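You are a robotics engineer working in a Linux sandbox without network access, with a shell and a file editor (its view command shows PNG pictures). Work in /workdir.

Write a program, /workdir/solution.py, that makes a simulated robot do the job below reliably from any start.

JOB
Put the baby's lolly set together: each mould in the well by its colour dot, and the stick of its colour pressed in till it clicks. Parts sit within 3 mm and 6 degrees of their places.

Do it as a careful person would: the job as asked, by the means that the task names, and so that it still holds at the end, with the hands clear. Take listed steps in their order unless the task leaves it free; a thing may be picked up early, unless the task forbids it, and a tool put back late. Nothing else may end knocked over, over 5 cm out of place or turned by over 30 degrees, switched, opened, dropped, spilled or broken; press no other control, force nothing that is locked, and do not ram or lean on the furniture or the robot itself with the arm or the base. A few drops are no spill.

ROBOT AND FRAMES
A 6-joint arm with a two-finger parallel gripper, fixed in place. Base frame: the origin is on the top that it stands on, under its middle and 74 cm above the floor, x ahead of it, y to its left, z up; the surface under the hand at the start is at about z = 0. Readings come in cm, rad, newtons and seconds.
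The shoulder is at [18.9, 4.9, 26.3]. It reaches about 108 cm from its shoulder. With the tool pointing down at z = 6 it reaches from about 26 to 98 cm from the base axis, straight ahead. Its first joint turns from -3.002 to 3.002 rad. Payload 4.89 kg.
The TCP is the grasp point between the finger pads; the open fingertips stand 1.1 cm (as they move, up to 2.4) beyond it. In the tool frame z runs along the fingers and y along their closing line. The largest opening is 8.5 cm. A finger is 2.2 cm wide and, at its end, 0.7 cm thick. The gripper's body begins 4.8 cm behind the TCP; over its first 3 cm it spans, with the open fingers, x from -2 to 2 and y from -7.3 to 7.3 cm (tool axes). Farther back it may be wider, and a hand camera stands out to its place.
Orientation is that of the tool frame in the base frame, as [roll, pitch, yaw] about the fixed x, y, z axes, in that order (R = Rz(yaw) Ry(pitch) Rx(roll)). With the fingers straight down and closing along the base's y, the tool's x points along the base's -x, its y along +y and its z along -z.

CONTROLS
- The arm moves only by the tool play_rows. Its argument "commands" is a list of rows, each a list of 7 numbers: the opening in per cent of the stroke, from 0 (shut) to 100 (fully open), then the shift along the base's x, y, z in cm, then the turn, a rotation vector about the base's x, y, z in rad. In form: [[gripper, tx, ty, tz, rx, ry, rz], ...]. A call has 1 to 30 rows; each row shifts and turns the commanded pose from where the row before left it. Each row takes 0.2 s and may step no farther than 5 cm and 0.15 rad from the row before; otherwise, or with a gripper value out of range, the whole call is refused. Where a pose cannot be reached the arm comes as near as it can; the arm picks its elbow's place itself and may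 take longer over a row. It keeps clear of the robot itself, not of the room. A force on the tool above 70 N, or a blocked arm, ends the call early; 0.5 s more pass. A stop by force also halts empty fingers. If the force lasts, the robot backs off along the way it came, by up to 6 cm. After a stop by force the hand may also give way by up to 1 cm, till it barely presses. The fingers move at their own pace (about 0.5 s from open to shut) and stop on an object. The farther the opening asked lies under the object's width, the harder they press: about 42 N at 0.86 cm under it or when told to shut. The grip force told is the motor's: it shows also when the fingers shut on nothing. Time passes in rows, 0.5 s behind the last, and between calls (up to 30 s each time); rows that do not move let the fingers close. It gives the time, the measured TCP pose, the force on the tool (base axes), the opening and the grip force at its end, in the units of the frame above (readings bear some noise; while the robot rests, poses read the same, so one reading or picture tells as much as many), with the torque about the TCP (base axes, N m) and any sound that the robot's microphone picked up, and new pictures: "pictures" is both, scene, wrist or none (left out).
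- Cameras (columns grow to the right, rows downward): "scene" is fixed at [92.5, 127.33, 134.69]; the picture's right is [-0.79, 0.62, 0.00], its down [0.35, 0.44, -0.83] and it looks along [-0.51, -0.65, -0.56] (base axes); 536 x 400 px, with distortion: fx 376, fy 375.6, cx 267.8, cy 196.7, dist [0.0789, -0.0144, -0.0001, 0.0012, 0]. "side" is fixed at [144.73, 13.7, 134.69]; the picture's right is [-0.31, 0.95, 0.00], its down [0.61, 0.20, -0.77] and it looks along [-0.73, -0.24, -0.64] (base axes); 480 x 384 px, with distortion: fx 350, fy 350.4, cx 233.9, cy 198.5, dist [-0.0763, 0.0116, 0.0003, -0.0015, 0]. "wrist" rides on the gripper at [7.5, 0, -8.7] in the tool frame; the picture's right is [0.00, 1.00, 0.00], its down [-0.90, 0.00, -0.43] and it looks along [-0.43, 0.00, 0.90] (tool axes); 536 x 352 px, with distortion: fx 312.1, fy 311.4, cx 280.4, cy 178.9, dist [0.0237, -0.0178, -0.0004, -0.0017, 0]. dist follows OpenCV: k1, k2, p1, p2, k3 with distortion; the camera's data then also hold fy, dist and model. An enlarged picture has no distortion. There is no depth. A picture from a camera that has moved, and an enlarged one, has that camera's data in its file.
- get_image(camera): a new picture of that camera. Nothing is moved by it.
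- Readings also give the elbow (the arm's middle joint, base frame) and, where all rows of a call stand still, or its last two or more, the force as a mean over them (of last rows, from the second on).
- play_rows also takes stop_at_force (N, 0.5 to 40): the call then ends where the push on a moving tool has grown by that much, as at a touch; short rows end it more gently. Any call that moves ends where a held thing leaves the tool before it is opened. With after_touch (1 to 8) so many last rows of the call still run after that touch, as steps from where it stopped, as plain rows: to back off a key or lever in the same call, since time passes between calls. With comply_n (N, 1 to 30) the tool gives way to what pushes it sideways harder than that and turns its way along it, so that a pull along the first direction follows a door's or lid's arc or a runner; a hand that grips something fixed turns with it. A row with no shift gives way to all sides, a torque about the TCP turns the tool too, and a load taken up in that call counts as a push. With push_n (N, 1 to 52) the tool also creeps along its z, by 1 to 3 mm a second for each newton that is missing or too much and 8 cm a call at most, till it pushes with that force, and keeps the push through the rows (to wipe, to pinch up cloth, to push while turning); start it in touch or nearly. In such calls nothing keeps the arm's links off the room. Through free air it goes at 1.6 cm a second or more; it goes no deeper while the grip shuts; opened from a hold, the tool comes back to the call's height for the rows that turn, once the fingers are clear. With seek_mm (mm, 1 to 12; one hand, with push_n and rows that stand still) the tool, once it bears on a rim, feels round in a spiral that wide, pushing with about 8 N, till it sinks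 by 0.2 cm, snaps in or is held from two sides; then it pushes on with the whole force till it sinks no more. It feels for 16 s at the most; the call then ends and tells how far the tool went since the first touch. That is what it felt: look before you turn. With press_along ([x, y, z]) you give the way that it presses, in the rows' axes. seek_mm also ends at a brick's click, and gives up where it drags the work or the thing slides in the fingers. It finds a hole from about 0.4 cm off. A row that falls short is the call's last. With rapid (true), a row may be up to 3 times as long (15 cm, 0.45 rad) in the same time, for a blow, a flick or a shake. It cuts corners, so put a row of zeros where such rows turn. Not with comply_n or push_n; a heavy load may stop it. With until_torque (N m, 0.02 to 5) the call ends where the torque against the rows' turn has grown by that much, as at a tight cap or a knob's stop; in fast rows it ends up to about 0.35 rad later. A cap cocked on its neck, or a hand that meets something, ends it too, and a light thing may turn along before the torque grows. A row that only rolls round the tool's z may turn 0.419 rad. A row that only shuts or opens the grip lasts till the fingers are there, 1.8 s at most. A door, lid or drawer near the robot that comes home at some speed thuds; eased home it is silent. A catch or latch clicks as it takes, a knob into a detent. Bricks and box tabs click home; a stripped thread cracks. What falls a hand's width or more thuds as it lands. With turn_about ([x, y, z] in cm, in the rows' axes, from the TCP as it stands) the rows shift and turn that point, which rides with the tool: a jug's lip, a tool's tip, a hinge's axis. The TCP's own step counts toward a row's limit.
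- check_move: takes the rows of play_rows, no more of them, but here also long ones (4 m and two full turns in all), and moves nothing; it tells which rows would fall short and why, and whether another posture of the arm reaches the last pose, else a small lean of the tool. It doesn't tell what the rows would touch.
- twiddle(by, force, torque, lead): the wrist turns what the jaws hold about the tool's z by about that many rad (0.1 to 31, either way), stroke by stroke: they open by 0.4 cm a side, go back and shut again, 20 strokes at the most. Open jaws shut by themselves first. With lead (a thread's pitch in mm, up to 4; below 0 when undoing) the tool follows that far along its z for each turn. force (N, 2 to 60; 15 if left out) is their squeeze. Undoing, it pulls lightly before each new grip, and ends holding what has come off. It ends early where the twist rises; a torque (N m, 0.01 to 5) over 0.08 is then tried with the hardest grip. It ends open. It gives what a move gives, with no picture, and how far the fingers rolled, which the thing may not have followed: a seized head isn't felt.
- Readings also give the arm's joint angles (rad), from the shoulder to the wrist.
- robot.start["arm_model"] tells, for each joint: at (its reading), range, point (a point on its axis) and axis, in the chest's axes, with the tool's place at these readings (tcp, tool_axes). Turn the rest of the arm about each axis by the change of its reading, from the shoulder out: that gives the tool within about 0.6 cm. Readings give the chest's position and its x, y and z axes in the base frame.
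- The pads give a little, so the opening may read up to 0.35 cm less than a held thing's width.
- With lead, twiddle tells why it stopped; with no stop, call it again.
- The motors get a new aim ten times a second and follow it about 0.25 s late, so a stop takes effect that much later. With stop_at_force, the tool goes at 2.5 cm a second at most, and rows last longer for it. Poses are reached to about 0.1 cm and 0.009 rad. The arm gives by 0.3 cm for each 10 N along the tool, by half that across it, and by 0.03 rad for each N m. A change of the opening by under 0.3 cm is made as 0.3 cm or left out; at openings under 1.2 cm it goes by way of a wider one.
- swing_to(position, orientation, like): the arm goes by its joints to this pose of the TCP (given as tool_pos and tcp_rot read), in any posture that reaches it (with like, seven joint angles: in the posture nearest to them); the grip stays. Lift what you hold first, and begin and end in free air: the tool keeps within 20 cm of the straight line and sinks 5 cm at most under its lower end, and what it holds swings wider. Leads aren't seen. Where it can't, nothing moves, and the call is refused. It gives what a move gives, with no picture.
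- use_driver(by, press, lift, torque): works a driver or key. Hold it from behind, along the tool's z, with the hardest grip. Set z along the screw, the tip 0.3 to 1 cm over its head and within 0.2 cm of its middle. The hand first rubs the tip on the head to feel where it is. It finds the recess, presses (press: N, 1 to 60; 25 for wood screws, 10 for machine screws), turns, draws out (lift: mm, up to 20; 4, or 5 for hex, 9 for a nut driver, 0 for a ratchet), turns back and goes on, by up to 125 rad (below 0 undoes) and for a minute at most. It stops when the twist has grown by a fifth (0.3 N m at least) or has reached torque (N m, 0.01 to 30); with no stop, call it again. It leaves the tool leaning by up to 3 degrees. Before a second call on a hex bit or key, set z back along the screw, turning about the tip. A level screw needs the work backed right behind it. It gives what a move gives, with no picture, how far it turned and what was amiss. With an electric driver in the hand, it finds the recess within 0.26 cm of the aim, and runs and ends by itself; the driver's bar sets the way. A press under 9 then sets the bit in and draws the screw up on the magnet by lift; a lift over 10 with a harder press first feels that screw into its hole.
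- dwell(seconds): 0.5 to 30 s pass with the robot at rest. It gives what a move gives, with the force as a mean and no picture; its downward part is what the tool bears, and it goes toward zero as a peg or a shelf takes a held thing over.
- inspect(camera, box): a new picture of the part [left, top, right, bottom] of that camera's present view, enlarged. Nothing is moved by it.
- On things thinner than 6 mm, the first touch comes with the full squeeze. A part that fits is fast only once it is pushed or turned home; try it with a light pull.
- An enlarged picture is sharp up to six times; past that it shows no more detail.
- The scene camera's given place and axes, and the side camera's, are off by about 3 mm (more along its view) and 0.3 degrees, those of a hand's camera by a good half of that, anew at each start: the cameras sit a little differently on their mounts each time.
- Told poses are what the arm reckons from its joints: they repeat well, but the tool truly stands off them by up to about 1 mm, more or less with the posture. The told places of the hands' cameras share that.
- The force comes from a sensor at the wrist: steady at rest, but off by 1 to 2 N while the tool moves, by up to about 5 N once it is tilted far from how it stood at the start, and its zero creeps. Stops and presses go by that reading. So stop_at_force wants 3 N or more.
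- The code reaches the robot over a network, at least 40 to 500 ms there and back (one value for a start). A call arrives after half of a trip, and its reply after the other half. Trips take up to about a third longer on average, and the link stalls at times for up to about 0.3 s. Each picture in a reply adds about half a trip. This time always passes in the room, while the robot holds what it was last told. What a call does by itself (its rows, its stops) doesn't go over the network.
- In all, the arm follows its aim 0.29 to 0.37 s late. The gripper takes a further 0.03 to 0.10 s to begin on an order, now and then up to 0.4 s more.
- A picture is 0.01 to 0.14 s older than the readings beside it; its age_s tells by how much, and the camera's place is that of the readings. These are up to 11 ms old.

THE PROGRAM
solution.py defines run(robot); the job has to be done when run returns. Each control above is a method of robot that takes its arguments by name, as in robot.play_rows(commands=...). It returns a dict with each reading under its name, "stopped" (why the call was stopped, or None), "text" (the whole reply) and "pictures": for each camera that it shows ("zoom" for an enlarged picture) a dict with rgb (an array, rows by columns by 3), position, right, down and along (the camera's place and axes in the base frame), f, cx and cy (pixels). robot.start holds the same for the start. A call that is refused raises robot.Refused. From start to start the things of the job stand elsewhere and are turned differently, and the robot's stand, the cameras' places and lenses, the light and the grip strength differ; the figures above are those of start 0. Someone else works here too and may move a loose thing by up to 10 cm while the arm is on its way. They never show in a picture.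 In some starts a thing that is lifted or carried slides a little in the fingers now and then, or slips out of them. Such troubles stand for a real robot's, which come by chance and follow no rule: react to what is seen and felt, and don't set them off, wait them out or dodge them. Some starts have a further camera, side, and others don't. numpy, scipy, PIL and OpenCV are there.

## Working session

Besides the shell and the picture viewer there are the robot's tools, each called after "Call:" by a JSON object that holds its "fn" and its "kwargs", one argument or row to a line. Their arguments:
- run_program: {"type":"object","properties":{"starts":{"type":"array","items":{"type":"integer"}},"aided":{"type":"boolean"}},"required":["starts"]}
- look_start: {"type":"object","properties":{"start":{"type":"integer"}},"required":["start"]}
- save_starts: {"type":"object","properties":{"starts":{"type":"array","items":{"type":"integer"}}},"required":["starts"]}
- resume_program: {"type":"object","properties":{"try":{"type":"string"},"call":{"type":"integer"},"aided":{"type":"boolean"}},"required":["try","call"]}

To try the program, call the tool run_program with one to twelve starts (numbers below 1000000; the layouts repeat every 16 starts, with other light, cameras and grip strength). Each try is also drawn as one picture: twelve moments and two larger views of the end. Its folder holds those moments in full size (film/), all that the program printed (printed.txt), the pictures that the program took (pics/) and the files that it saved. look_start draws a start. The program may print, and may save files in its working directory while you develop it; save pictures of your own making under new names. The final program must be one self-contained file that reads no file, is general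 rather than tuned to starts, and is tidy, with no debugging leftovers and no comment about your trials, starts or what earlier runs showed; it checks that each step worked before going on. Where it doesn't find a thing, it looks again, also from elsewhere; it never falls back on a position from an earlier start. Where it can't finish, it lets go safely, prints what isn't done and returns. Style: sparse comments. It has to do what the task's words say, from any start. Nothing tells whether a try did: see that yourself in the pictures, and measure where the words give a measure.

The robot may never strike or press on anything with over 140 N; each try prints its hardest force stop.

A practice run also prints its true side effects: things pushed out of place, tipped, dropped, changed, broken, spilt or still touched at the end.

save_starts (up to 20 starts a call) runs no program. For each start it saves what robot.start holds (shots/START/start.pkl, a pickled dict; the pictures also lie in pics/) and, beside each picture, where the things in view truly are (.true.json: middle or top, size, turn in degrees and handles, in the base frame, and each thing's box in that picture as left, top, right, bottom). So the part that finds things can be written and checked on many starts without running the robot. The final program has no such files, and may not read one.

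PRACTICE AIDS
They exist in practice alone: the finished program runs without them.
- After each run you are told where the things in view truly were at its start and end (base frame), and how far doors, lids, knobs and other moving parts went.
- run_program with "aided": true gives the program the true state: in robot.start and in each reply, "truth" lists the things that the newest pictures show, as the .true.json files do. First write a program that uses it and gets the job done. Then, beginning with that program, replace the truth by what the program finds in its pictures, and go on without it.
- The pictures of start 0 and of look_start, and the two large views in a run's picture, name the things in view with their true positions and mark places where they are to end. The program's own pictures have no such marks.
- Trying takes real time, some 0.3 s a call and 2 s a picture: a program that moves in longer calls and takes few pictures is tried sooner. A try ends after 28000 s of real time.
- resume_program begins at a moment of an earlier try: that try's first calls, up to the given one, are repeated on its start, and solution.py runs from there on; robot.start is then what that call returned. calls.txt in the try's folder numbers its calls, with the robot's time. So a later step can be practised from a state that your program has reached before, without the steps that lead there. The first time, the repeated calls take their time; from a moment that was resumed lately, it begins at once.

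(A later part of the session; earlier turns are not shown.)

```bash
cd /workdir; cat src/b_arm.py src/c_find.py
```

```text
FIRST_AXIS = np.array([6.0, 0.0])
WRIST = 24.2
WRIST_OFFSET = 13.4
FLIP = np.diag([1.0, -1.0, -1.0])


def attitude(bearing, lean):
    """Tool axes with the camera towards a bearing and the wrist leaning that way."""
    return turn('z', bearing) @ turn('y', lean) @ FLIP


def shifted(frame, by):
    return pose(by) @ frame


def backed(tool, by):
    return tool @ pose([0, 0, -by])


def wrist_of(tool):
    return backed(tool, WRIST)[:2, 3] - FIRST_AXIS


def winding(tool):
    """The first joint's angle, and the camera's bearing from it; the last joint's stops lie about 0 and 2 pi."""
    wrist = wrist_of(tool)
    first = heading(wrist) - np.arcsin(min(1, WRIST_OFFSET / np.linalg.norm(wrist)))
    return first, (heading(tool[:3, 1]) + np.pi / 2 - first) % (2 * np.pi)


def sampled(curve, step, swing):
    """Poses along a curve, without its start, no farther apart than step and swing."""
    count = 1
    for _ in range(12):
        poses = [curve(share) for share in np.linspace(0, 1, count + 1)]
        gaps = np.array([difference(a, b) for a, b in zip(poses, poses[1:])])
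        excess = max(np.linalg.norm(gaps[:, :3], axis=1).max() / step, np.linalg.norm(gaps[:, 3:], axis=1).max() / swing)
        middle = np.abs(difference(poses[0], curve(0.5))[3:]).sum() if count == 1 else 0
        if excess <= 1 and middle < 1:
            return poses[1:]
        count = max(count + 1, int(np.ceil(count * excess)))
    raise Trouble('no smooth way')


def line(start, end, step=4.0, swing=0.13):
    gap = difference(start, end)
    return sampled(lambda share: pose(start[:3, 3] + share * gap[:3],
                                      Rotation.from_rotvec(share * gap[3:]).as_matrix() @ start[:3, :3]), step, swing)


def sweep(start, end, step=4.0, swing=0.13):
    """Like line, but turning the way that the last joint allows, with the wrist kept off the robot's body."""
    first, last = sum(winding(start)), sum(winding(end))
    upright = turn('z', -first) @ start[:3, :3]
    lean = Rotation.from_matrix(turn('z', -last) @ end[:3, :3] @ upright.T).as_rotvec()
    radii = [min(36, np.linalg.norm(wrist_of(tool))) for tool in (start, end)]

    def curve(share):
        tool = pose(start[:3, 3] + share * (end[:3, 3] - start[:3, 3]),
                    turn('z', first + share * (last - first)) @ Rotation.from_rotvec(share * lean).as_matrix() @ upright)
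        wrist = wrist_of(tool)
        least = np.interp(share, [0, 0.3, 0.7, 1], [radii[0], 36, 36, radii[1]])
        return shifted(tool, np.r_[wrist * max(0, least / np.linalg.norm(wrist) - 1), 0])

    return sampled(curve, step, swing)


def hand_shape(width):
    y, z = width / 2, fingertip(width)
    link = np.vstack([block((-1.4, 1.4), (y, y + 2), (z - 3.6,)), block((-2, 2), (y, 6.4 + y / 4), (-6.2, -8.5))])
    camera = np.vstack([block((6.3, 10), (-1.5, 1.5), (-11.8, -8.1)), block((3.5,), (-1, 1), (-14, -11))])
    return finger_shape(width)[:2] + [link, link * [1, -1, 1], camera, block((-2, 2), (-4, 4), (-7.8, -4.8)),
                                      np.vstack([oval(4, 4, -7.8, 12), oval(4.3, 4.3, -19, 12)]),
                                      np.vstack([oval(6, 6, -19, 12), oval(6, 6, -31, 12)])]


def solids(shape, frame=np.eye(4)):
    return [(points, ConvexHull(points).equations) for points in (carry(frame, piece) for piece in shape)]


def beyond(points, faces):
    return (points @ faces[:, :3].T + faces[:, 3]).min(0).max()


def clearance(shape, frames, obstacles, enough=4.0):
    """The least gap between a shape, in any of these poses, and the obstacles."""
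    pieces, whole = solids(shape), np.vstack(shape)
    least = enough
    for frame in frames:
        placed, inverse = carry(frame, whole), np.linalg.inv(frame)
        for points, faces in obstacles:
            if beyond(placed, faces) < least:
                local = carry(inverse, points)
                least = min(least, *(max(beyond(local, own), beyond(carry(frame, piece), faces)) for piece, own in pieces))
    return least


class Arm:
    def __init__(self, robot):
        self.robot = robot
        self.state = robot.start
        self.aim = self.tool
        self.opening = min(STROKE, self.width)

    @property
    def tool(self):
        return pose(self.state['tool_pos'], Rotation.from_euler('xyz', self.state['tcp_rot']).as_matrix())

    @property
    def width(self):
        return float(self.state['grip_width'])

    @property
    def force(self):
        return np.array(self.state['contact_force'], float)

    def rows(self, poses):
        poses = [pose(frame[:3, 3].round(2), frame[:3, :3]) for frame in [self.aim] + poses]
        return [[100 * self.opening / STROKE, *difference(a, b).tolist()] for a, b in zip(poses, poses[1:])]

    def reaches(self, poses):
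        return 'every row is in reach' in self.robot.check_move(commands=self.rows(poses))['text']

    def follow(self, poses, **options):
        """Play a path; false if it was stopped on the way."""
        for k in range(0, len(poses), 30):
            self.state = self.robot.play_rows(commands=self.rows(poses[k:k + 30]), **options)
            if self.state['stopped']:
                self.aim = self.tool
                return False
            self.aim = poses[k:k + 30][-1]
        return True

    def slide(self, goal, step=4.0, **options):
        return self.follow(line(self.aim, goal, step), **options)

    def grip(self, opening):
        self.opening = float(opening)
        self.follow([self.aim] * 3)

    def settle(self):
        """In free air, draw the reckoned aim towards where the tool stands."""
        gap = difference(self.aim, self.tool) * 0.3
        self.aim = pose(self.aim[:3, 3] + gap[:3], Rotation.from_rotvec(gap[3:]).as_matrix() @ self.aim[:3, :3])


def row_frame(spots, slots):
    """The stand's frame through its dots: origin at the middle one, x along the row."""
    steps = PITCH * np.array([slots[colour] for colour, _ in spots], float)
    points = np.array([point for _, point in spots])
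    axes = turn('z', heading((steps - steps.mean()) @ points))
    frame = pose(points.mean(0) - steps.mean() * axes[:, 0], axes)
    return frame, np.linalg.norm(points - carry(frame, np.outer(steps, [1, 0, 0])), axis=1).max()


def well_contrast(views, frame):
    """How much darker it is where a stand in this frame has its wells than between them."""
    points = carry(frame, [[k * PITCH / 2, -DOT_OFFSET, 0] for k in range(-4, 5)])
    steps = []
    for view in views:
        light = view.lookup(np.where(view.fingers, np.nan, view.rgb.min(2)), view.project(points), np.nan)
        steps.extend(np.diff(light) * [1, -1, 1, -1, 1, -1, 1, -1])
    return np.nansum(steps)


def find_stand(views):
    """The stand's frame, with y from the wells to the dots, and each colour's place along the row."""
    spots = [spot for view in views for spot in dots_in(view)]
    for (one, p), (other, q) in itertools.combinations(spots, 2):
        if one == other or abs(np.linalg.norm(q - p) - PITCH) > 0.4:
            continue
        slots, row = {}, []
        for colour, point in spots:
            k = round((point - p) @ (q - p) / np.sum((q - p) ** 2))
            if abs(k) <= 4 and np.linalg.norm(point - p - k * (q - p)) < 0.5 + 0.3 * abs(k):
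                slots[colour] = k
                row.append((colour, point))
        middle = min(slots.values()) + 2
        if sorted(k - middle for k in slots.values()) == [-2, -1, 0, 1, 2]:
            ways = [{colour: sign * (k - middle) for colour, k in slots.items()} for sign in (1, -1)]
            slots = max(ways, key=lambda way: well_contrast(views, row_frame(row, way)[0]))
            frame, error = row_frame(row, slots)
            if error < 0.8:
                return frame, slots
    return None


def stand_dots(view, stand, slots, within):
    return [(colour, point) for colour, point in dots_in(view)
            if np.linalg.norm(point - carry(stand, [slots[colour] * PITCH, 0, 0])) < within]


def calibrate(views, stand, slots):
    """The camera's true seat on the hand, from the dots as several views show them; also what error is left."""
    seen = [(view, np.array([slots[colour] for colour, _ in spots]), view.project([point for _, point in spots]))
            for view in views for spots in [stand_dots(view, stand, slots, 1.0)] if spots]

    def errors(x):
        along = PITCH * np.array([np.cos(x[8]), np.sin(x[8])])
        gaps = []
        for view, steps, pixels in seen:
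            view.remount(x[:6])
            gaps.append((view.on_level(pixels, STAND_TOP)[:, :2] - x[6:8] - np.outer(steps, along)).ravel())
        return np.r_[x[:3] / 0.2, x[3:6] / 0.003, np.concatenate(gaps) / 0.05]

    result = least_squares(errors, np.r_[np.zeros(6), stand[:2, 3], heading(stand[:, 0])], loss='soft_l1')
    return result.x[:6], 0.05 * np.abs(errors(result.x)[6:]).mean()


def find_leaflet(views):
    """The pose in which the leaflet's two faces lie on paper-white in all views."""
    grid = np.stack(np.meshgrid(np.arange(-20, 130.0), np.arange(-110, 110.0), indexing='ij'), -1)
    heights = np.linspace(1.5, LEAFLET_HEIGHT - 1, 7)
    votes = np.zeros((len(heights), *grid.shape[:2]))
    for view in views:
        light = cv2.morphologyEx(view.rgb.min(2), cv2.MORPH_CLOSE, np.ones((13, 13), np.uint8))
        pale = light > 1.35 * np.percentile(light[view.fingers == 0], 35)
        vote = np.where(view.fingers, 0, np.where(pale, 1, -3))
        for layer, z in zip(votes, heights):
            points = np.c_[grid.reshape(-1, 2), np.full(layer.size, z)]
            layer += view.lookup(vote, view.project(points), 0).reshape(layer.shape)
    best = Fit(None, 0)
    for yaw in np.radians(np.arange(0, 180, 3)):
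        total = 0
        for layer, z in zip(votes, heights):
            half = LEAFLET_DEPTH / 2 * (1 - z / LEAFLET_HEIGHT)
            outline = block(np.linspace(-0.48, 0.48, 21) * LEAFLET_LENGTH, (-half, half), (0,)) @ turn('z', yaw).T
            kernel = np.zeros((51, 51))
            np.add.at(kernel, tuple(np.round(outline[:, :2]).astype(int).T + 25), 1)
            total = total + cv2.filter2D(layer, -1, kernel, borderType=cv2.BORDER_CONSTANT)
        if total.max() > best.score:
            best = Fit(pose(np.r_[grid.reshape(-1, 2)[total.argmax()], 0], turn('z', yaw)), total.max())
    return best


Rest = namedtuple('Rest', 'shape pose bulk')
Find = namedtuple('Find', 'shape pose score')

# How a part may rest, and where the middle of what shows of it then is, in its own frame.
RESTS = {'mould': [Rest(MOULD, pose([0, 0, MOULD_HEIGHT + TRAY_FLOOR / 2]), [0, 0, -3])],
         'stick': [Rest(STICK_TOP, pose([0, 0, RACK_TOP]), [0, 0, 1])]}
ON_LEVEL = [3, 3, 0.15, 0.002, 0.002, 2]


def find_parts(views, colour, rests, known=()):
    """Places where the views agree on a part of this colour, the likeliest first."""
    finds = []
    for rest in rests:
        level = carry(rest.pose, rest.bulk)[2]
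        tried = []
        for view, blob in ((view, blob) for view in views for blob in view.blobs(colour)):
            spot = view.on_level(blob.middle, level)
            size = blob.area * (((spot - view.place) @ view.axes[:, 2]) / view.f) ** 2
            if not 4 < size < 50 or any(np.linalg.norm(spot - other) < 1.2 for other in tried):
                continue
            showing = [v for v in views if v.shows(spot)]
            hits = [v.lookup(grow(v.masks[colour], round(v.f / np.linalg.norm(spot - v.place))), v.project([spot]), 0)[0]
                    for v in showing]
            if not showing or np.mean(hits) < 0.6:
                continue
            tried.append(spot)
            fits = []
            for yaw in np.radians(range(0, 180 if tilt(rest.pose) < 0.1 else 360, 60)):
                start = pose([0, 0, 0], turn('z', yaw)) @ rest.pose
                start = shifted(start, spot - carry(start, rest.bulk))
                fits.append(measure(showing, colour, rest.shape, start, ON_LEVEL, known))
            best = max(fits, key=lambda result: result.score)
            finds.append(Find(rest.shape, best.pose, best.score))
    return sorted(finds, key=lambda find: -find.score)
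```

```bash
cd /workdir; cat src/d_job.py
```

```text
SAFE = 12.5
SURVEY_HEIGHT = 42
PAD = 1.15
HALF_TURN = pose([0, 0, 0], turn('z', np.pi))
SEATED = [3, 3, 0.02, 0.002, 0.002, 2]
LOOSE = [3, 3, 1, 0.3, 0.3, 1]
IN_HAND = [0.7, 0.1, 0.7, 0.02, 0.3, 0.04]
ENGAGED = 2.8
PRESS_LIMIT = 48

# hold: height of the pads' grip; widths: across the faces and across the edges; lean: the best slant of the hand
Kind = namedtuple('Kind', 'body seated depth hold widths squeeze lean')
KINDS = {'mould': Kind(MOULD, MOULD_TOP, MOULD_HEIGHT, -0.75, (2.7, 4.0), 0.3, 0.0),
         'stick': Kind(STICK, LOLLY, BLADE, 2.3, (1.2, 2.6), 0.9, 0.44)}
Grasp = namedtuple('Grasp', 'tool width opening')


class Part:
    def __init__(self, colour, name):
        self.colour, self.name, self.kind = colour, name, KINDS[name]
        self.pose = self.shape = self.perch = self.last_seen = None
        self.done = self.clicked = False

    def __str__(self):
        return f'{self.colour} {self.name}'

    @property
    def seated(self):
        return self.pose is not None and self.shape is self.kind.seated

    def lies(self, shape, frame):
        self.shape, self.pose, self.last_seen = shape, frame, frame[:3, 3]
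        if shape is STICK_TOP and abs(frame[2, 3] - RACK_TOP) < 0.6:
            self.perch = frame


def misfit(frame, place):
    """How far a part is shifted and turned from a place; half a turn makes no difference."""
    gaps = [difference(place @ flip, frame) for flip in (np.eye(4), HALF_TURN)]
    return np.linalg.norm(gaps[0][:3]), min(np.linalg.norm(gap[3:]) for gap in gaps)


def viewpoint(point, bearing, lean, distance):
    """The tool pose from which the camera sees a point a little above the fingers."""
    axes = attitude(bearing, lean)
    sight = axes @ [-np.sin(CAMERA_TILT - 0.15), 0, np.cos(CAMERA_TILT - 0.15)]
    return pose(point - distance * sight - axes @ CAMERA, axes)


def plausible(tool):
    return np.linalg.norm(wrist_of(tool)) > 24 and 0.1 < winding(tool)[1] < 2 * np.pi - 0.1


class Job:
    def __init__(self, robot):
        self.robot = robot
        self.arm = Arm(robot)
        self.mount = np.zeros(6)
        self.stand = self.slots = None
        self.leaflet = []
        self.parts = [Part(colour, name) for colour in COLOURS for name in KINDS]
        self.held = self.grip = self.origin = None

    # What is known

    def place(self, part):
        return self.stand @ pose([self.slots[part.colour] * PITCH, -DOT_OFFSET, SEAT - STAND_TOP])

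    def twin(self, part):
        return next(other for other in self.parts if other.colour == part.colour and other is not part)

    def lookalikes(self, part):
        twin = self.twin(part)
        things = [(DOT, self.stand @ pose([self.slots[part.colour] * PITCH, 0, 0]))]
        if part.seated or twin.seated:
            things.append((WELL, self.place(part)))
        if twin.pose is not None and not (part.seated and twin.seated):
            things.append((twin.shape, twin.pose))
        return things

    def obstacles(self, part):
        things = [(TABLE, np.eye(4)), (STAND, self.stand)]
        things += [(RACK, other.perch) for other in self.parts if other.perch is not None]
        things += [(other.shape, other.pose) for other in self.parts if other is not part and other.pose is not None]
        return [solid for thing in things for solid in solids(*thing)]

    def outline(self):
        load = [carry(self.grip, piece) for piece in self.held.kind.body] if self.held else []
        return hand_shape(max(self.arm.opening, self.arm.width)) + load

    # Moving

    def raised(self, tool, level):
        return shifted(tool, UP * max(0, level - carry(tool, np.vstack(self.outline()))[:, 2].min()))

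    def route(self, start, goal, level, *pace):
        up, over = self.raised(start, level), self.raised(goal, level)
        return line(start, up, *pace) + sweep(up, over, *pace) + line(over, goal, *pace)

    def way(self, goal):
        """A path above the parts and clear of the leaflet, or None."""
        start, outline = self.arm.aim, self.outline()
        if not plausible(goal):
            return None
        wanted = min(3.0, clearance(outline, [start, goal], self.leaflet) - 0.3)
        for level in (SAFE, SAFE + 6, SAFE + 12, LEAFLET_HEIGHT + 4):
            path = self.route(start, goal, level)
            if clearance(outline, path, self.leaflet) >= wanted and self.arm.reaches(self.route(start, goal, level, 12, 0.45)):
                return path
        return None

    def travel(self, *goals):
        """Go to the first of these poses that has a way to it."""
        for goal in goals:
            path = clearance(self.outline(), [goal], self.leaflet) > 0.5 and self.way(goal)
            if path:
                self.must(self.arm.follow(path))
                self.arm.settle()
                return goal
        raise Trouble('no way to there')

    def must(self, arrived):
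        self.feel()
        if not arrived:
            raise Trouble(f'the arm was stopped: {self.arm.state["stopped"]}')

    def feel(self):
        if self.held and self.arm.width < self.arm.opening + 0.1:
            part, self.held = self.held, None
            part.last_seen = self.arm.tool[:3, 3]
            raise Trouble(f'the {part} slipped out')

    def let_go(self):
        self.arm.grip(min(STROKE, self.arm.width + 0.7))
        self.held = None

    def withdraw(self):
        if not self.held:
            self.arm.slide(backed(self.arm.aim, min(5, max(0, SAFE - self.arm.aim[2, 3]))), 1.5)
        self.arm.slide(self.raised(self.arm.aim, SAFE), 1.5)

    # Looking

    def look(self):
        picture = self.robot.get_image(camera='wrist')['pictures']['wrist']
        return View(picture, self.arm.tool, self.arm.width, self.mount)

    def overviews(self, azimuths, radius):
        views = []
        for azimuth in np.radians(azimuths):
            place = np.r_[FIRST_AXIS + radius * np.array([np.cos(azimuth), np.sin(azimuth)]), SURVEY_HEIGHT]
            self.travel(pose(place, attitude(azimuth + np.pi / 2, -CAMERA_TILT)))
            views.append(self.look())
        return views

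    def survey(self):
        self.must(self.arm.slide(shifted(self.arm.aim, UP * max(0, SURVEY_HEIGHT - self.arm.aim[2, 3]))))
        self.arm.opening = 1.5
        views = []
        for azimuths, radius in (((-80, -60, -40, -20, 0, 20), 53), ((40, 60), 53), ((30, 0, -30, -60, -95), 42)):
            views += self.overviews(azimuths, radius)
            found = find_stand(views)
            if found:
                self.stand, self.slots = found
                for colour in COLOURS:
                    self.sort_out(views, colour)
                if all(part.pose is not None for part in self.parts):
                    break
        if self.stand is None:
            raise Trouble('the stand is not in sight')
        leaflet = find_leaflet(views)
        if leaflet.score > 60:
            self.leaflet = solids(LEAFLET, leaflet.pose)
        self.parts.sort(key=lambda part: -self.slots[part.colour])
        return views

    def sort_out(self, views, colour):
        """Tell the mould and the stick of a colour apart: each spot goes to the shape that fits it better."""
        finds = [(find, part) for part in self.parts if part.colour == colour
                 for find in find_parts(views, colour, RESTS[part.name][:1]) if find.score > 0.66]
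        taken = {}
        for find, part in sorted(finds, key=lambda pair: -pair[0].score):
            if part not in taken and all(misfit(find.pose, other)[0] > 3.5 for other in taken.values()):
                taken[part] = find.pose
                part.lies(find.shape, find.pose)

    def calibrate(self, views):
        front = heading(self.stand[:, 1])
        for bearing, lean, distance in ((0, -0.44, 34), (1.3, -0.3, 30), (0, 0.35, 26), (-1.2, -0.2, 30), (0, -0.2, 21)):
            goal = viewpoint(self.stand[:3, 3], front + bearing, lean, distance)
            if clearance(self.outline(), [goal], self.leaflet) > 3 and self.way(goal):
                self.travel(goal)
                views = views + [self.look()]
        self.mount, error = calibrate(views, self.stand, self.slots)
        views[-1].remount(self.mount)
        if error > 0.05 or not self.track_stand(views[-1]):
            raise Trouble('the views of the stand disagree')

    def set_stand(self, frame):
        for part in self.parts:
            if part.seated:
                part.pose = frame @ np.linalg.inv(self.stand) @ part.pose
        self.stand = frame

    def track_stand(self, view):
        spots = stand_dots(view, self.stand, self.slots, 0.8)
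        if len({colour for colour, _ in spots}) < 3:
            return False
        frame, error = row_frame(spots, self.slots)
        if error < 0.12:
            self.set_stand(frame)
        return error < 0.12

    def see_stand(self, part):
        for _ in range(3):
            middle = carry(self.stand, [np.clip(self.slots[part.colour], -1, 1) * PITCH, 0, 0])
            front = heading(self.stand[:, 1])
            self.travel(*(self.raised(viewpoint(middle, front + bearing, lean, 23), SAFE)
                          for bearing, lean in ((0, -0.1), (0, -0.4), (0.8, -0.3), (-0.8, -0.3), (np.pi, -0.2))))
            if self.track_stand(self.look()):
                return
            self.seek_stand()
        raise Trouble('the dots are not in sight')

    def seek_stand(self):
        views, azimuth = [], np.degrees(heading(self.stand[:2, 3] - FIRST_AXIS))
        for offset in (-15, -30, 0, -45, 15):
            views += self.overviews([azimuth + offset], 53)
            found = find_stand(views)
            if found and found[1] == self.slots:
                return self.set_stand(found[0])

    def remeasure(self, part, view):
        """Fit a resting part anew; how far it is from where it was thought to be."""
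        known = self.lookalikes(part)
        result = measure([view], part.colour, part.shape, part.pose, SEATED if part.seated else ON_LEVEL, known)
        if result.score < 0.85:
            loose = measure([view], part.colour, part.shape, part.pose, LOOSE, known)
            result = loose if loose.score > result.score + 0.08 else result
        if result.score < 0.7:
            part.pose = None
            raise Trouble(f'the {part} is not where it was')
        shift, angle = misfit(result.pose, part.pose)
        part.lies(part.shape, result.pose)
        return shift + 2 * angle

    def seek(self, part):
        known = self.lookalikes(part)
        twin = self.twin(part)

        def found(views):
            finds = [find for find in find_parts(views, part.colour, RESTS[part.name], known) if find.score > 0.75
                     and not (twin.pose is not None and misfit(find.pose, twin.pose)[0] < 3.5)]
            if finds:
                part.lies(finds[0].shape, finds[0].pose)
            return bool(finds)

        self.arm.opening = 1.5
        if part.last_seen is not None:
            spot, views = part.last_seen * [1, 1, 0], []
            for side in (2.2, 3.3, 4.4):
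                bearing = heading(spot[:2] - FIRST_AXIS) + side
                goal = viewpoint(spot, bearing, -0.3, 40)
                if clearance(self.outline(), [goal], self.leaflet) > 3 and self.way(goal):
                    self.travel(goal)
                    views.append(self.look())
            if found(views):
                return
        if not found(self.overviews((-85, -65, -45, -25, -5, 15, 35), 53)):
            raise Trouble(f'the {part} is not in sight')

    def check_grip(self, view):
        """Fit the held part anew; how far it has slid in the fingers."""
        part, before = self.held, view.tool @ self.grip
        result = measure([view], part.colour, part.kind.body, before, IN_HAND, self.lookalikes(part), view.tool[:3, :3])
        if result.score < 0.7:
            return 0
        shift, angle = misfit(result.pose, before)
        if shift > 0.15 or angle > 0.025:
            self.grip = np.linalg.inv(view.tool) @ result.pose
        return shift + part.kind.depth * angle

    # Handling

    def deliveries(self, part, grip, width):
        """The ways round in which the hand has room to bring a part home, the handier first."""
        hand, obstacles, options = hand_shape(width + 0.7), self.obstacles(part), []
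        for flip in (np.eye(4), HALF_TURN):
            tool = self.place(part) @ flip @ np.linalg.inv(grip)
            poses = [tool, shifted(tool, 4 * UP), shifted(tool, 10 * UP), backed(tool, 7)]
            if plausible(tool) and clearance(hand, poses, obstacles) > 0.05 and clearance(hand, poses, self.leaflet) > 1.5:
                options.append((-tool[:3, 0] @ self.stand[:3, 1], flip, poses))
        for _, flip, poses in sorted(options, key=lambda option: option[0]):
            if self.arm.reaches(self.route(self.arm.aim, poses[2], SAFE, 12, 0.45) + poses[1::-1]):
                yield flip

    def choose_grasp(self, part):
        kind, options = part.kind, []
        for quarter, lean in itertools.product(range(4), np.radians((-55, -45, -35, -25, -12, 0, 12, 25, 32, 40, 48, 55))):
            tool = part.pose @ backed(pose(UP * kind.hold, attitude(quarter * np.pi / 2, lean)), PAD)
            slant, edgewise = np.arccos(-tool[2, 2]), quarter % 2 == 0
            if slant < 1.05 and abs(tool[2, 1]) < 0.4 and plausible(tool):
                # The camera sees a held stick's blade only where the hand leans its way.
                cost = abs(lean - kind.lean) + 0.6 * (lean < kind.lean - 0.05 and kind.lean > 0) + 0.7 * edgewise
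                room = clearance(hand_shape(4), [tool, backed(tool, 10)], self.leaflet, 5)
                if room > 1:
                    cost += max(0, slant - 0.7) + 0.15 * (5 - room) + 0.05 * abs(winding(tool)[1] - np.pi)
                    options.append((cost, tool, kind.widths[int(edgewise)]))
        obstacles = self.obstacles(part)
        for _, tool, width in sorted(options, key=lambda option: option[0]):
            poses = [backed(tool, back) for back in (10, 7, 4.5, 2, 0)] + [shifted(tool, UP * z) for z in (4, 8, 12)]
            opening = next((width + gap for gap in (2.0, 1.4, 0.9)
                            if clearance(hand_shape(width + gap), poses, obstacles) > 0.1), None)
            grasp = Grasp(np.linalg.inv(part.pose) @ tool, width, opening)
            inward = np.r_[-0.6 * wrist_of(tool) / np.linalg.norm(wrist_of(tool)), 0]
            poses = [shifted(frame, inward) for frame in poses]
            if (opening and self.arm.reaches(self.route(self.arm.aim, poses[0], SAFE, 12, 0.45) + poses[2::2])
                    and next(self.deliveries(part, np.linalg.inv(grasp.tool), width), None) is not None):
                return grasp
        raise Trouble(f'there is no room to grasp the {part}')

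    def pick(self, part):
        arm = self.arm
        if part.pose is None:
            self.seek(part)
        for _ in range(3):
            grasp = self.choose_grasp(part)
            arm.opening = grasp.opening
            self.travel(backed(part.pose @ grasp.tool, 10))
            if self.remeasure(part, self.look()) < 1.2:
                break
        for back, allowed in ((4.5, 0.8), (0, 0.6)):
            self.must(arm.slide(backed(part.pose @ grasp.tool, back), 0.5, stop_at_force=5))
            arm.settle()
            if self.remeasure(part, self.look()) > allowed:
                raise Trouble(f'the {part} has moved')
        self.must(arm.slide(part.pose @ grasp.tool))
        arm.grip(grasp.width - part.kind.squeeze)
        if abs(arm.width - grasp.width) > 0.25:
            self.let_go()
            raise Trouble(f'the fingers missed the {part}')
        self.held, self.grip, self.origin, part.pose = part, np.linalg.inv(grasp.tool), part.pose, None

    def set_down(self, shape, frame):
        part = self.held
        self.let_go()
        part.lies(shape, frame)
        self.must(self.arm.slide(backed(self.arm.aim, 7), 1.5))

    def put_back(self):
        goal = self.origin @ np.linalg.inv(self.grip)
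        self.travel(self.raised(goal, SAFE))
        self.arm.slide(goal, 0.4, stop_at_force=4)
        self.feel()
        self.set_down(self.held.shape, self.arm.tool @ self.grip)

    def deliver(self, part):
        arm = self.arm
        self.must(arm.slide(self.raised(arm.aim, SAFE), 1.5))
        self.see_stand(part)
        flip = next(self.deliveries(part, self.grip, arm.width), None)
        if flip is None:
            raise Trouble(f'there is no room to bring the {part} home')

        def above(height):
            return shifted(self.place(part) @ flip @ np.linalg.inv(self.grip), UP * height)

        for _ in range(3):
            self.travel(above(SAFE + part.kind.depth - SEAT))
            view = self.look()
            self.track_stand(view)
            if self.check_grip(view) < 0.8:
                break
        if part.name == 'mould':
            self.seat(above)
        else:
            self.must(arm.slide(above(BLADE + 1), 0.5, stop_at_force=4))
            self.must(arm.slide(above(ENGAGED), 0.4, stop_at_force=4))
            self.press(ENGAGED)

    def seat(self, above):
        arm = self.arm
        self.must(arm.slide(above(4.2), 0.5, stop_at_force=4))
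        view = self.look()
        self.track_stand(view)
        self.check_grip(view)
        self.must(arm.slide(above(3.8), 0.4, stop_at_force=4))
        arm.slide(above(-0.6), 0.25, stop_at_force=4)
        self.feel()
        if arm.tool[2, 3] > above(0.5)[2, 3]:
            raise Trouble('the mould did not go into its well')
        self.set_down(MOULD_TOP, self.place(self.held))

    def press(self, height):
        """Push the held stick down, step by step, till it clicks. Drawing it back would lift the mould."""
        arm, part = self.arm, self.held
        rest, push = arm.force[2], 0
        while not part.clicked and height > -2.5 and push < PRESS_LIMIT:
            step = 0.45 if height > 0.7 and push < 12 else 0.2
            height -= step
            self.must(arm.slide(shifted(arm.aim, -step * UP), 0.15))
            push = arm.force[2] - rest
            part.clicked = any(word in arm.state['text'].partition('heard:')[2] for word in ('snap', 'click'))
        self.must(arm.slide(shifted(arm.aim, UP * max(0, arm.tool[2, 3] - arm.aim[2, 3]))))
        self.set_down(LOLLY, self.place(part))
        if not part.clicked:
            raise Trouble('the stick did not click')

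    def inspect(self, part, view):
        self.remeasure(part, view)
        shift, angle = misfit(part.pose, self.place(part))
        part.done = shift < 0.3 and angle < 0.1
        if not part.done:
            raise Trouble(f'the {part} is not in its place')

    def fit_in(self, part):
        for _ in range(6):
            try:
                started = part.seated and part.name == 'stick'
                if not self.held:
                    self.pick(part)
                if started:
                    self.press(0.7)
                else:
                    self.deliver(part)
                return self.inspect(part, self.look())
            except Trouble as trouble:
                print(f'{part}: {trouble}')
                self.withdraw()
                if part.clicked:
                    break
        if self.held:
            self.put_back()

    def work(self):
        self.calibrate(self.survey())
        for part in self.parts:
            if part.name == 'mould' or self.twin(part).done:
                self.fit_in(part)


def run(robot):
    job = Job(robot)
    try:
        job.work()
    except (Trouble, robot.Refused) as trouble:
        print(f'Stopped: {trouble}')
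    job.withdraw()
    left = [str(part) for part in job.parts if not part.done]
    print('Not done: ' + ', '.join(left) if left else 'The lolly set is put together.')
```

```bash
cd /workdir; cat src/z_dev.py; cat dev/off.py; cat dev/t2.py
```

```text
# ---- development tracer (never part of the final file)
import pickle as _pk, sys as _sys, time as _time, traceback as _tb
_log=open('trace.txt','w'); _S={'n':0,'truth':{},'job':None,'t':0,'calls':0}
def _p(*a):
    print('%6.1f'%_S['t'],*a,file=_log); _log.flush()
_print=print
def print(*a,**k):
    if 'file' in k: return _print(*a,**k)
    _print('%.0f s (call %d):'%(_S['t'],_S['calls']),*a); _p('!!!!',*a)
def _f(x,n=2): return '['+' '.join('%.*f'%(n,v) for v in np.ravel(x))+']'
def _caller():
    f=_sys._getframe(2); out=[]
    while f and len(out)<2:
        if f.f_code.co_name not in('follow','slide','grip','reaches','must','look','_look','<genexpr>','_measure','measure') : out.append(f.f_code.co_name)
        f=f.f_back
    return '<'.join(out)
class _Proxy:
    def __init__(s,r): s.r=r; s.start=r.start; s.Refused=r.Refused
    def __getattr__(s,name):
        def call(**k):
            rep=getattr(s.r,name)(**k); _S['calls']+=1; _S['rep']=rep
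            for t in rep.get('truth') or []:
                o=_S['truth'].get(t['name']); j=_S['job']
                if o and np.linalg.norm(np.subtract(o['centre'],t['centre']))>.25 and not (j.held and t['name']==j.held.colour+' lolly '+j.held.name):
                    _p('   MOVED',t['name'],o['centre'],o.get('yaw'),o.get('tilt'),'->',t['centre'],t.get('yaw'),t.get('tilt'))
                _S['truth'][t['name']]=t
            if name=='check_move':
                if 'every row is in reach' not in rep['text']: _p('#%d'%_S['calls'],'check',_caller(),len(k['commands']),rep['text'][:200].replace('\n',' | '))
            elif 'tool_pos' in rep:
                _S['t']=rep['time']
                extra=[l for l in rep['text'].split('\n') if l.split(':')[0] not in('time','tool_pos','tcp_rot','contact_force','moment','grip_width','grasp_force','joint angles','elbow','chest position','chest axes','mean force') and not l.startswith('joints allow')]
                _p('#%d'%_S['calls'],_caller(),len(k.get('commands',[])),_f(rep['tool_pos']),'F',_f(rep['contact_force'],1),'M',_f(rep['moment']),'w',rep['grip_width'],rep['grasp_force'],'j7',rep['joint angles'][6],' | '.join(extra)[:260])
            return rep
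        return call
_look0=Job.look
def _look(self):
    v=_look0(self); _S['n']+=1; r=dict(_S['rep']); r['arm']={k:x for k,x in self.arm.state.items() if k not in('pictures','truth')}
    r['mount']=self.mount; r['stand']=self.stand; r['grip']=self.grip if self.held else None; r['held']=str(self.held)
    _pk.dump(r,open('v%03d.pkl'%_S['n'],'wb')); _p('#%d'%_S['calls'],'LOOK v%03d'%_S['n'],_caller(),'drift',_f(difference(self.arm.aim,self.arm.tool)[:3]),'bearing %.0f slant %.0f'%(np.degrees(heading(v.tool[:,1])+np.pi/2),np.degrees(np.arccos(-v.tool[2,2]))))
    return v
Job.look=_look
def _desc(colour,name,T):
    c=carry(T,[0,0,-3.1 if name=='mould' else -.5]); t=_S['truth'].get(colour+' lolly '+name)
    s='%s yaw %.1f tilt %.1f'%(_f(c),np.degrees(heading(T[:,0])),np.degrees(tilt(T)))
    if t: s+=' | err %s yaw %.1f true tilt %s'%(_f(c-t['centre']),(np.degrees(heading(T[:,0]))-t['yaw']+90)%180-90,t['tilt'])
    return s
_measure0=measure
def measure(views,colour,shape,start,slack,*a,**k):
    r=_measure0(views,colour,shape,start,slack,*a,**k); who=_caller()
    if not who.startswith('find_parts'):
        name='mould' if shape is MOULD or shape is MOULD_TOP else 'stick'
        _p('     fit',who,colour,name,'score %.2f'%r.score,_desc(colour,name,r.pose),'moved',_f(misfit(r.pose,start),3))
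        if who.startswith('check_grip'): _p('         prior',_desc(colour,name,start),'slide',_f(np.kron(np.eye(2),views[0].tool[:3,:3].T)@difference(start,r.pose),3))
    return r
_fp0=find_parts
def find_parts(views,colour,rests,*a,**k):
    F=_fp0(views,colour,rests,*a,**k); name='mould' if rests[0].shape is MOULD else 'stick'
    for f in F[:2 if len(rests)==1 else 4]: _p('     find',colour,name,'%.2f'%f.score,_desc(colour,name,f.pose))
    return F
_ts0=Job.track_stand
def _ts(self,view):
    old=self.stand; ok=_ts0(self,view); _p('     stand',ok,len(stand_dots(view,self.stand,self.slots,.8)),_f(carry(self.stand,[0,-3.1,0])),'%.2f'%np.degrees(heading(self.stand[:,0])),'shift',_f(difference(old,self.stand)[[0,1,5]],3),'mount',_f(self.mount[:3])); return ok
Job.track_stand=_ts
_init0=Job.__init__
def _init(self,robot): _S['job']=self; _init0(self,robot)
Job.__init__=_init
_run0=run
def run(robot):
    try: _run0(_Proxy(robot))
    except Exception: _p(_tb.format_exc()); raise
    _p('cpu %.1f'%_time.process_time())
import sys,pickle,glob,time; sys.path.insert(0,'/workdir/src')
for _f in sorted(glob.glob('/workdir/src/[a-y]_*.py')): exec(compile(open(_f).read(),_f,'exec'))
np.set_printoptions(precision=2,suppress=True,linewidth=200)
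def toolpose(a): return pose(a['tool_pos'],Rotation.from_euler('xyz',a['tcp_rot']).as_matrix())
def loadv(f,mount=np.zeros(6)):
    r=pickle.load(open(f,'rb')); p=r['pictures']; p=p.get('zoom') or p['wrist']
    v=View(p,toolpose(r['arm']),r['arm']['grip_width'],mount); v.truth={t['name']:t for t in r.get('truth',[])}; return v
PAL={'red':(255,0,0),'yellow':(255,255,0),'green':(0,255,0),'blue':(0,120,255),'purple':(255,0,255)}
def show(v,shapes=(),k=1.5,cols=None):
    im=cv2.resize(v.rgb,None,fx=k,fy=k)
    cs,_=cv2.findContours(v.fingers,cv2.RETR_EXTERNAL,cv2.CHAIN_APPROX_SIMPLE); cv2.drawContours(im,[np.int32(c*k) for c in cs],-1,(255,128,0),1)
    for shape,T in shapes:
        for q in shape: cv2.polylines(im,[cv2.convexHull(np.int32(((v.project(carry(T,q))+.5)*k-.5)*8))],True,(255,255,255),1,cv2.LINE_AA,3)
    for c in cols or COLOURS:
        for b in v.blobs(c):
            for q in b.edge: cv2.circle(im,tuple(int(x) for x in (q+.5)*k),1,(0,255,255),-1)
    return im
def sheet(ims,cols,out='/tmp/a.png'):
    H=max(i.shape[0] for i in ims);W=max(i.shape[1] for i in ims)
    m=np.zeros((H*((len(ims)+cols-1)//cols),W*cols,3),np.uint8)
    for j,i in enumerate(ims): m[j//cols*H:j//cols*H+i.shape[0],j%cols*W:j%cols*W+i.shape[1]]=i
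    cv2.imwrite(out,m[...,::-1])
def loadj(f):
    r=pickle.load(open(f,'rb')); v=loadv(f,r['mount']); v.stand=r['stand']; v.grip=r['grip']; v.held=r['held']; return v
def tpose(t):
    return pose(np.array(t['centre'])+[0,0,3.1 if 'mould' in t['name'] else .5],turn('z',np.radians(t['yaw'])))
def crop(v,shapes,P,h=70,k=4,cols=None):
    im=show(v,shapes,k,cols); u,w=(v.project(P)*k).astype(int); im=cv2.copyMakeBorder(im,*[h*k]*4,cv2.BORDER_CONSTANT)
    return im[max(0,w):w+2*h*k,max(0,u):u+2*h*k]
exec(open('/workdir/dev/off.py').read())
for s in (0,1,4,9,10,11,15,19):
    D=f'/workdir/runs/009_start{s}/'; T=pickle.load(open(D+'truth.pkl','rb'))
    vs=[loadv(f) for f in sorted(glob.glob(D+'sv*.pkl'))]; cs=[loadv(f) for f in sorted(glob.glob(D+'cal*.pkl'))]
    t0=time.time(); st,slots=find_stand(vs); t=T['lolly stand']
    print(s,'stand',st[:3,3],np.degrees(heading(st[:,0])).round(1),slots,t['centre'],t['yaw'],[len(dots_in(v)) for v in vs+cs],round(time.time()-t0,1))
    for P in (5.70,5.72,5.74,5.76,5.8):
        PITCH=P; m,e=calibrate(vs+cs,st,slots); print('   ',P,m[:3],m[3:]*1000,round(e,4))
    PITCH=5.73; m,e=calibrate(vs+cs,st,slots)
    for v in vs+cs: v.remount(m)
    st,err=row_frame(stand_dots(cs[-1],st,slots,1),slots); print('   centre',carry(st,[0,-3,0]),np.degrees(heading(st[:,0])).round(2),err)
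    t0=time.time(); L=find_leaflet(vs); t=T['leaflet']; print('   leaflet',L.pose[:2,3],np.degrees(heading(L.pose[:,0])).round(),L.score,t['centre'],t['yaw'],round(time.time()-t0,1))
    for c in COLOURS:
        for k in RESTS:
            t0=time.time(); F=find_parts(vs,c,RESTS[k]); t=T[f'{c} lolly {k}']
            print('   ',c,k,[((f.pose[:2,3]-t['centre'][:2]).round(1).tolist(),round((np.degrees(heading(f.pose[:,0]))-t['yaw']+90)%180-90),round(f.score,2)) for f in F[:4]],len(F),round(time.time()-t0,1))
```

Call:
{"fn": "run_program", "kwargs": {
  "starts": [0],
  "aided": true
}}

```text
start 0: the program ran to its end; ended at 509 s after 350 calls; force stops 0; side effects: none; picture: runs/011_start0/film.png
truly, at the start (base frame, cm): lolly stand middle [46.7, -23.5, 1.8], turned 180.0 degrees; red lolly mould middle [83.2, -29.0, 3.5], turned -170.0 degrees; yellow lolly mould middle [70.8, -22.1, 3.5], turned -170.0 degrees; green lolly mould middle [81.6, -20.1, 3.5], turned -170.0 degrees; blue lolly mould middle [72.4, -30.9, 3.5], turned -170.0 degrees; purple lolly mould middle [77.0, -25.5, 3.5], turned -170.0 degrees; red lolly stick middle [15.8, -37.7, 5.1], turned -96.0 degrees; yellow lolly stick middle [17.6, -21.6, 5.1], turned -96.0 degrees; green lolly stick middle [16.4, -32.3, 5.1], turned -96.0 degrees; blue lolly stick middle [18.2, -16.2, 5.1], turned -96.0 degrees; purple lolly stick middle [17.0, -27.0, 5.1], turned -96.0 degrees; leaflet middle [46.9, -50.1, 13.3], turned 179.0 degrees; cream stick tray middle [17.0, -27.0, 2.8], turned 174.0 degrees
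truly, at the end (base frame, cm): lolly stand middle [46.7, -23.5, 1.8], turned 180.0 degrees; red lolly mould middle [58.3, -24.4, 3.9], turned -180.0 degrees; yellow lolly mould middle [52.5, -24.3, 3.9], turned -177.0 degrees; green lolly mould middle [46.6, -24.4, 3.9], turned -179.0 degrees; blue lolly mould middle [40.9, -24.2, 3.9], turned -178.0 degrees; purple lolly mould middle [35.1, -24.3, 3.9], turned -179.0 degrees; red lolly stick middle [58.3, -24.4, 6.6], turned -1.0 degrees; yellow lolly stick middle [52.5, -24.3, 6.5], turned 2.0 degrees; green lolly stick middle [46.6, -24.4, 6.6], turned 3.0 degrees; blue lolly stick middle [40.9, -24.2, 6.5], turned 2.0 degrees; purple lolly stick middle [35.1, -24.4, 6.6], turned 0.0 degrees; cream stick tray middle [17.0, -26.9, 2.8], turned 173.0 degrees; leaflet middle [46.9, -50.1, 13.3], turned 179.0 degrees
509 s (call 350): The lolly set is put together.
```

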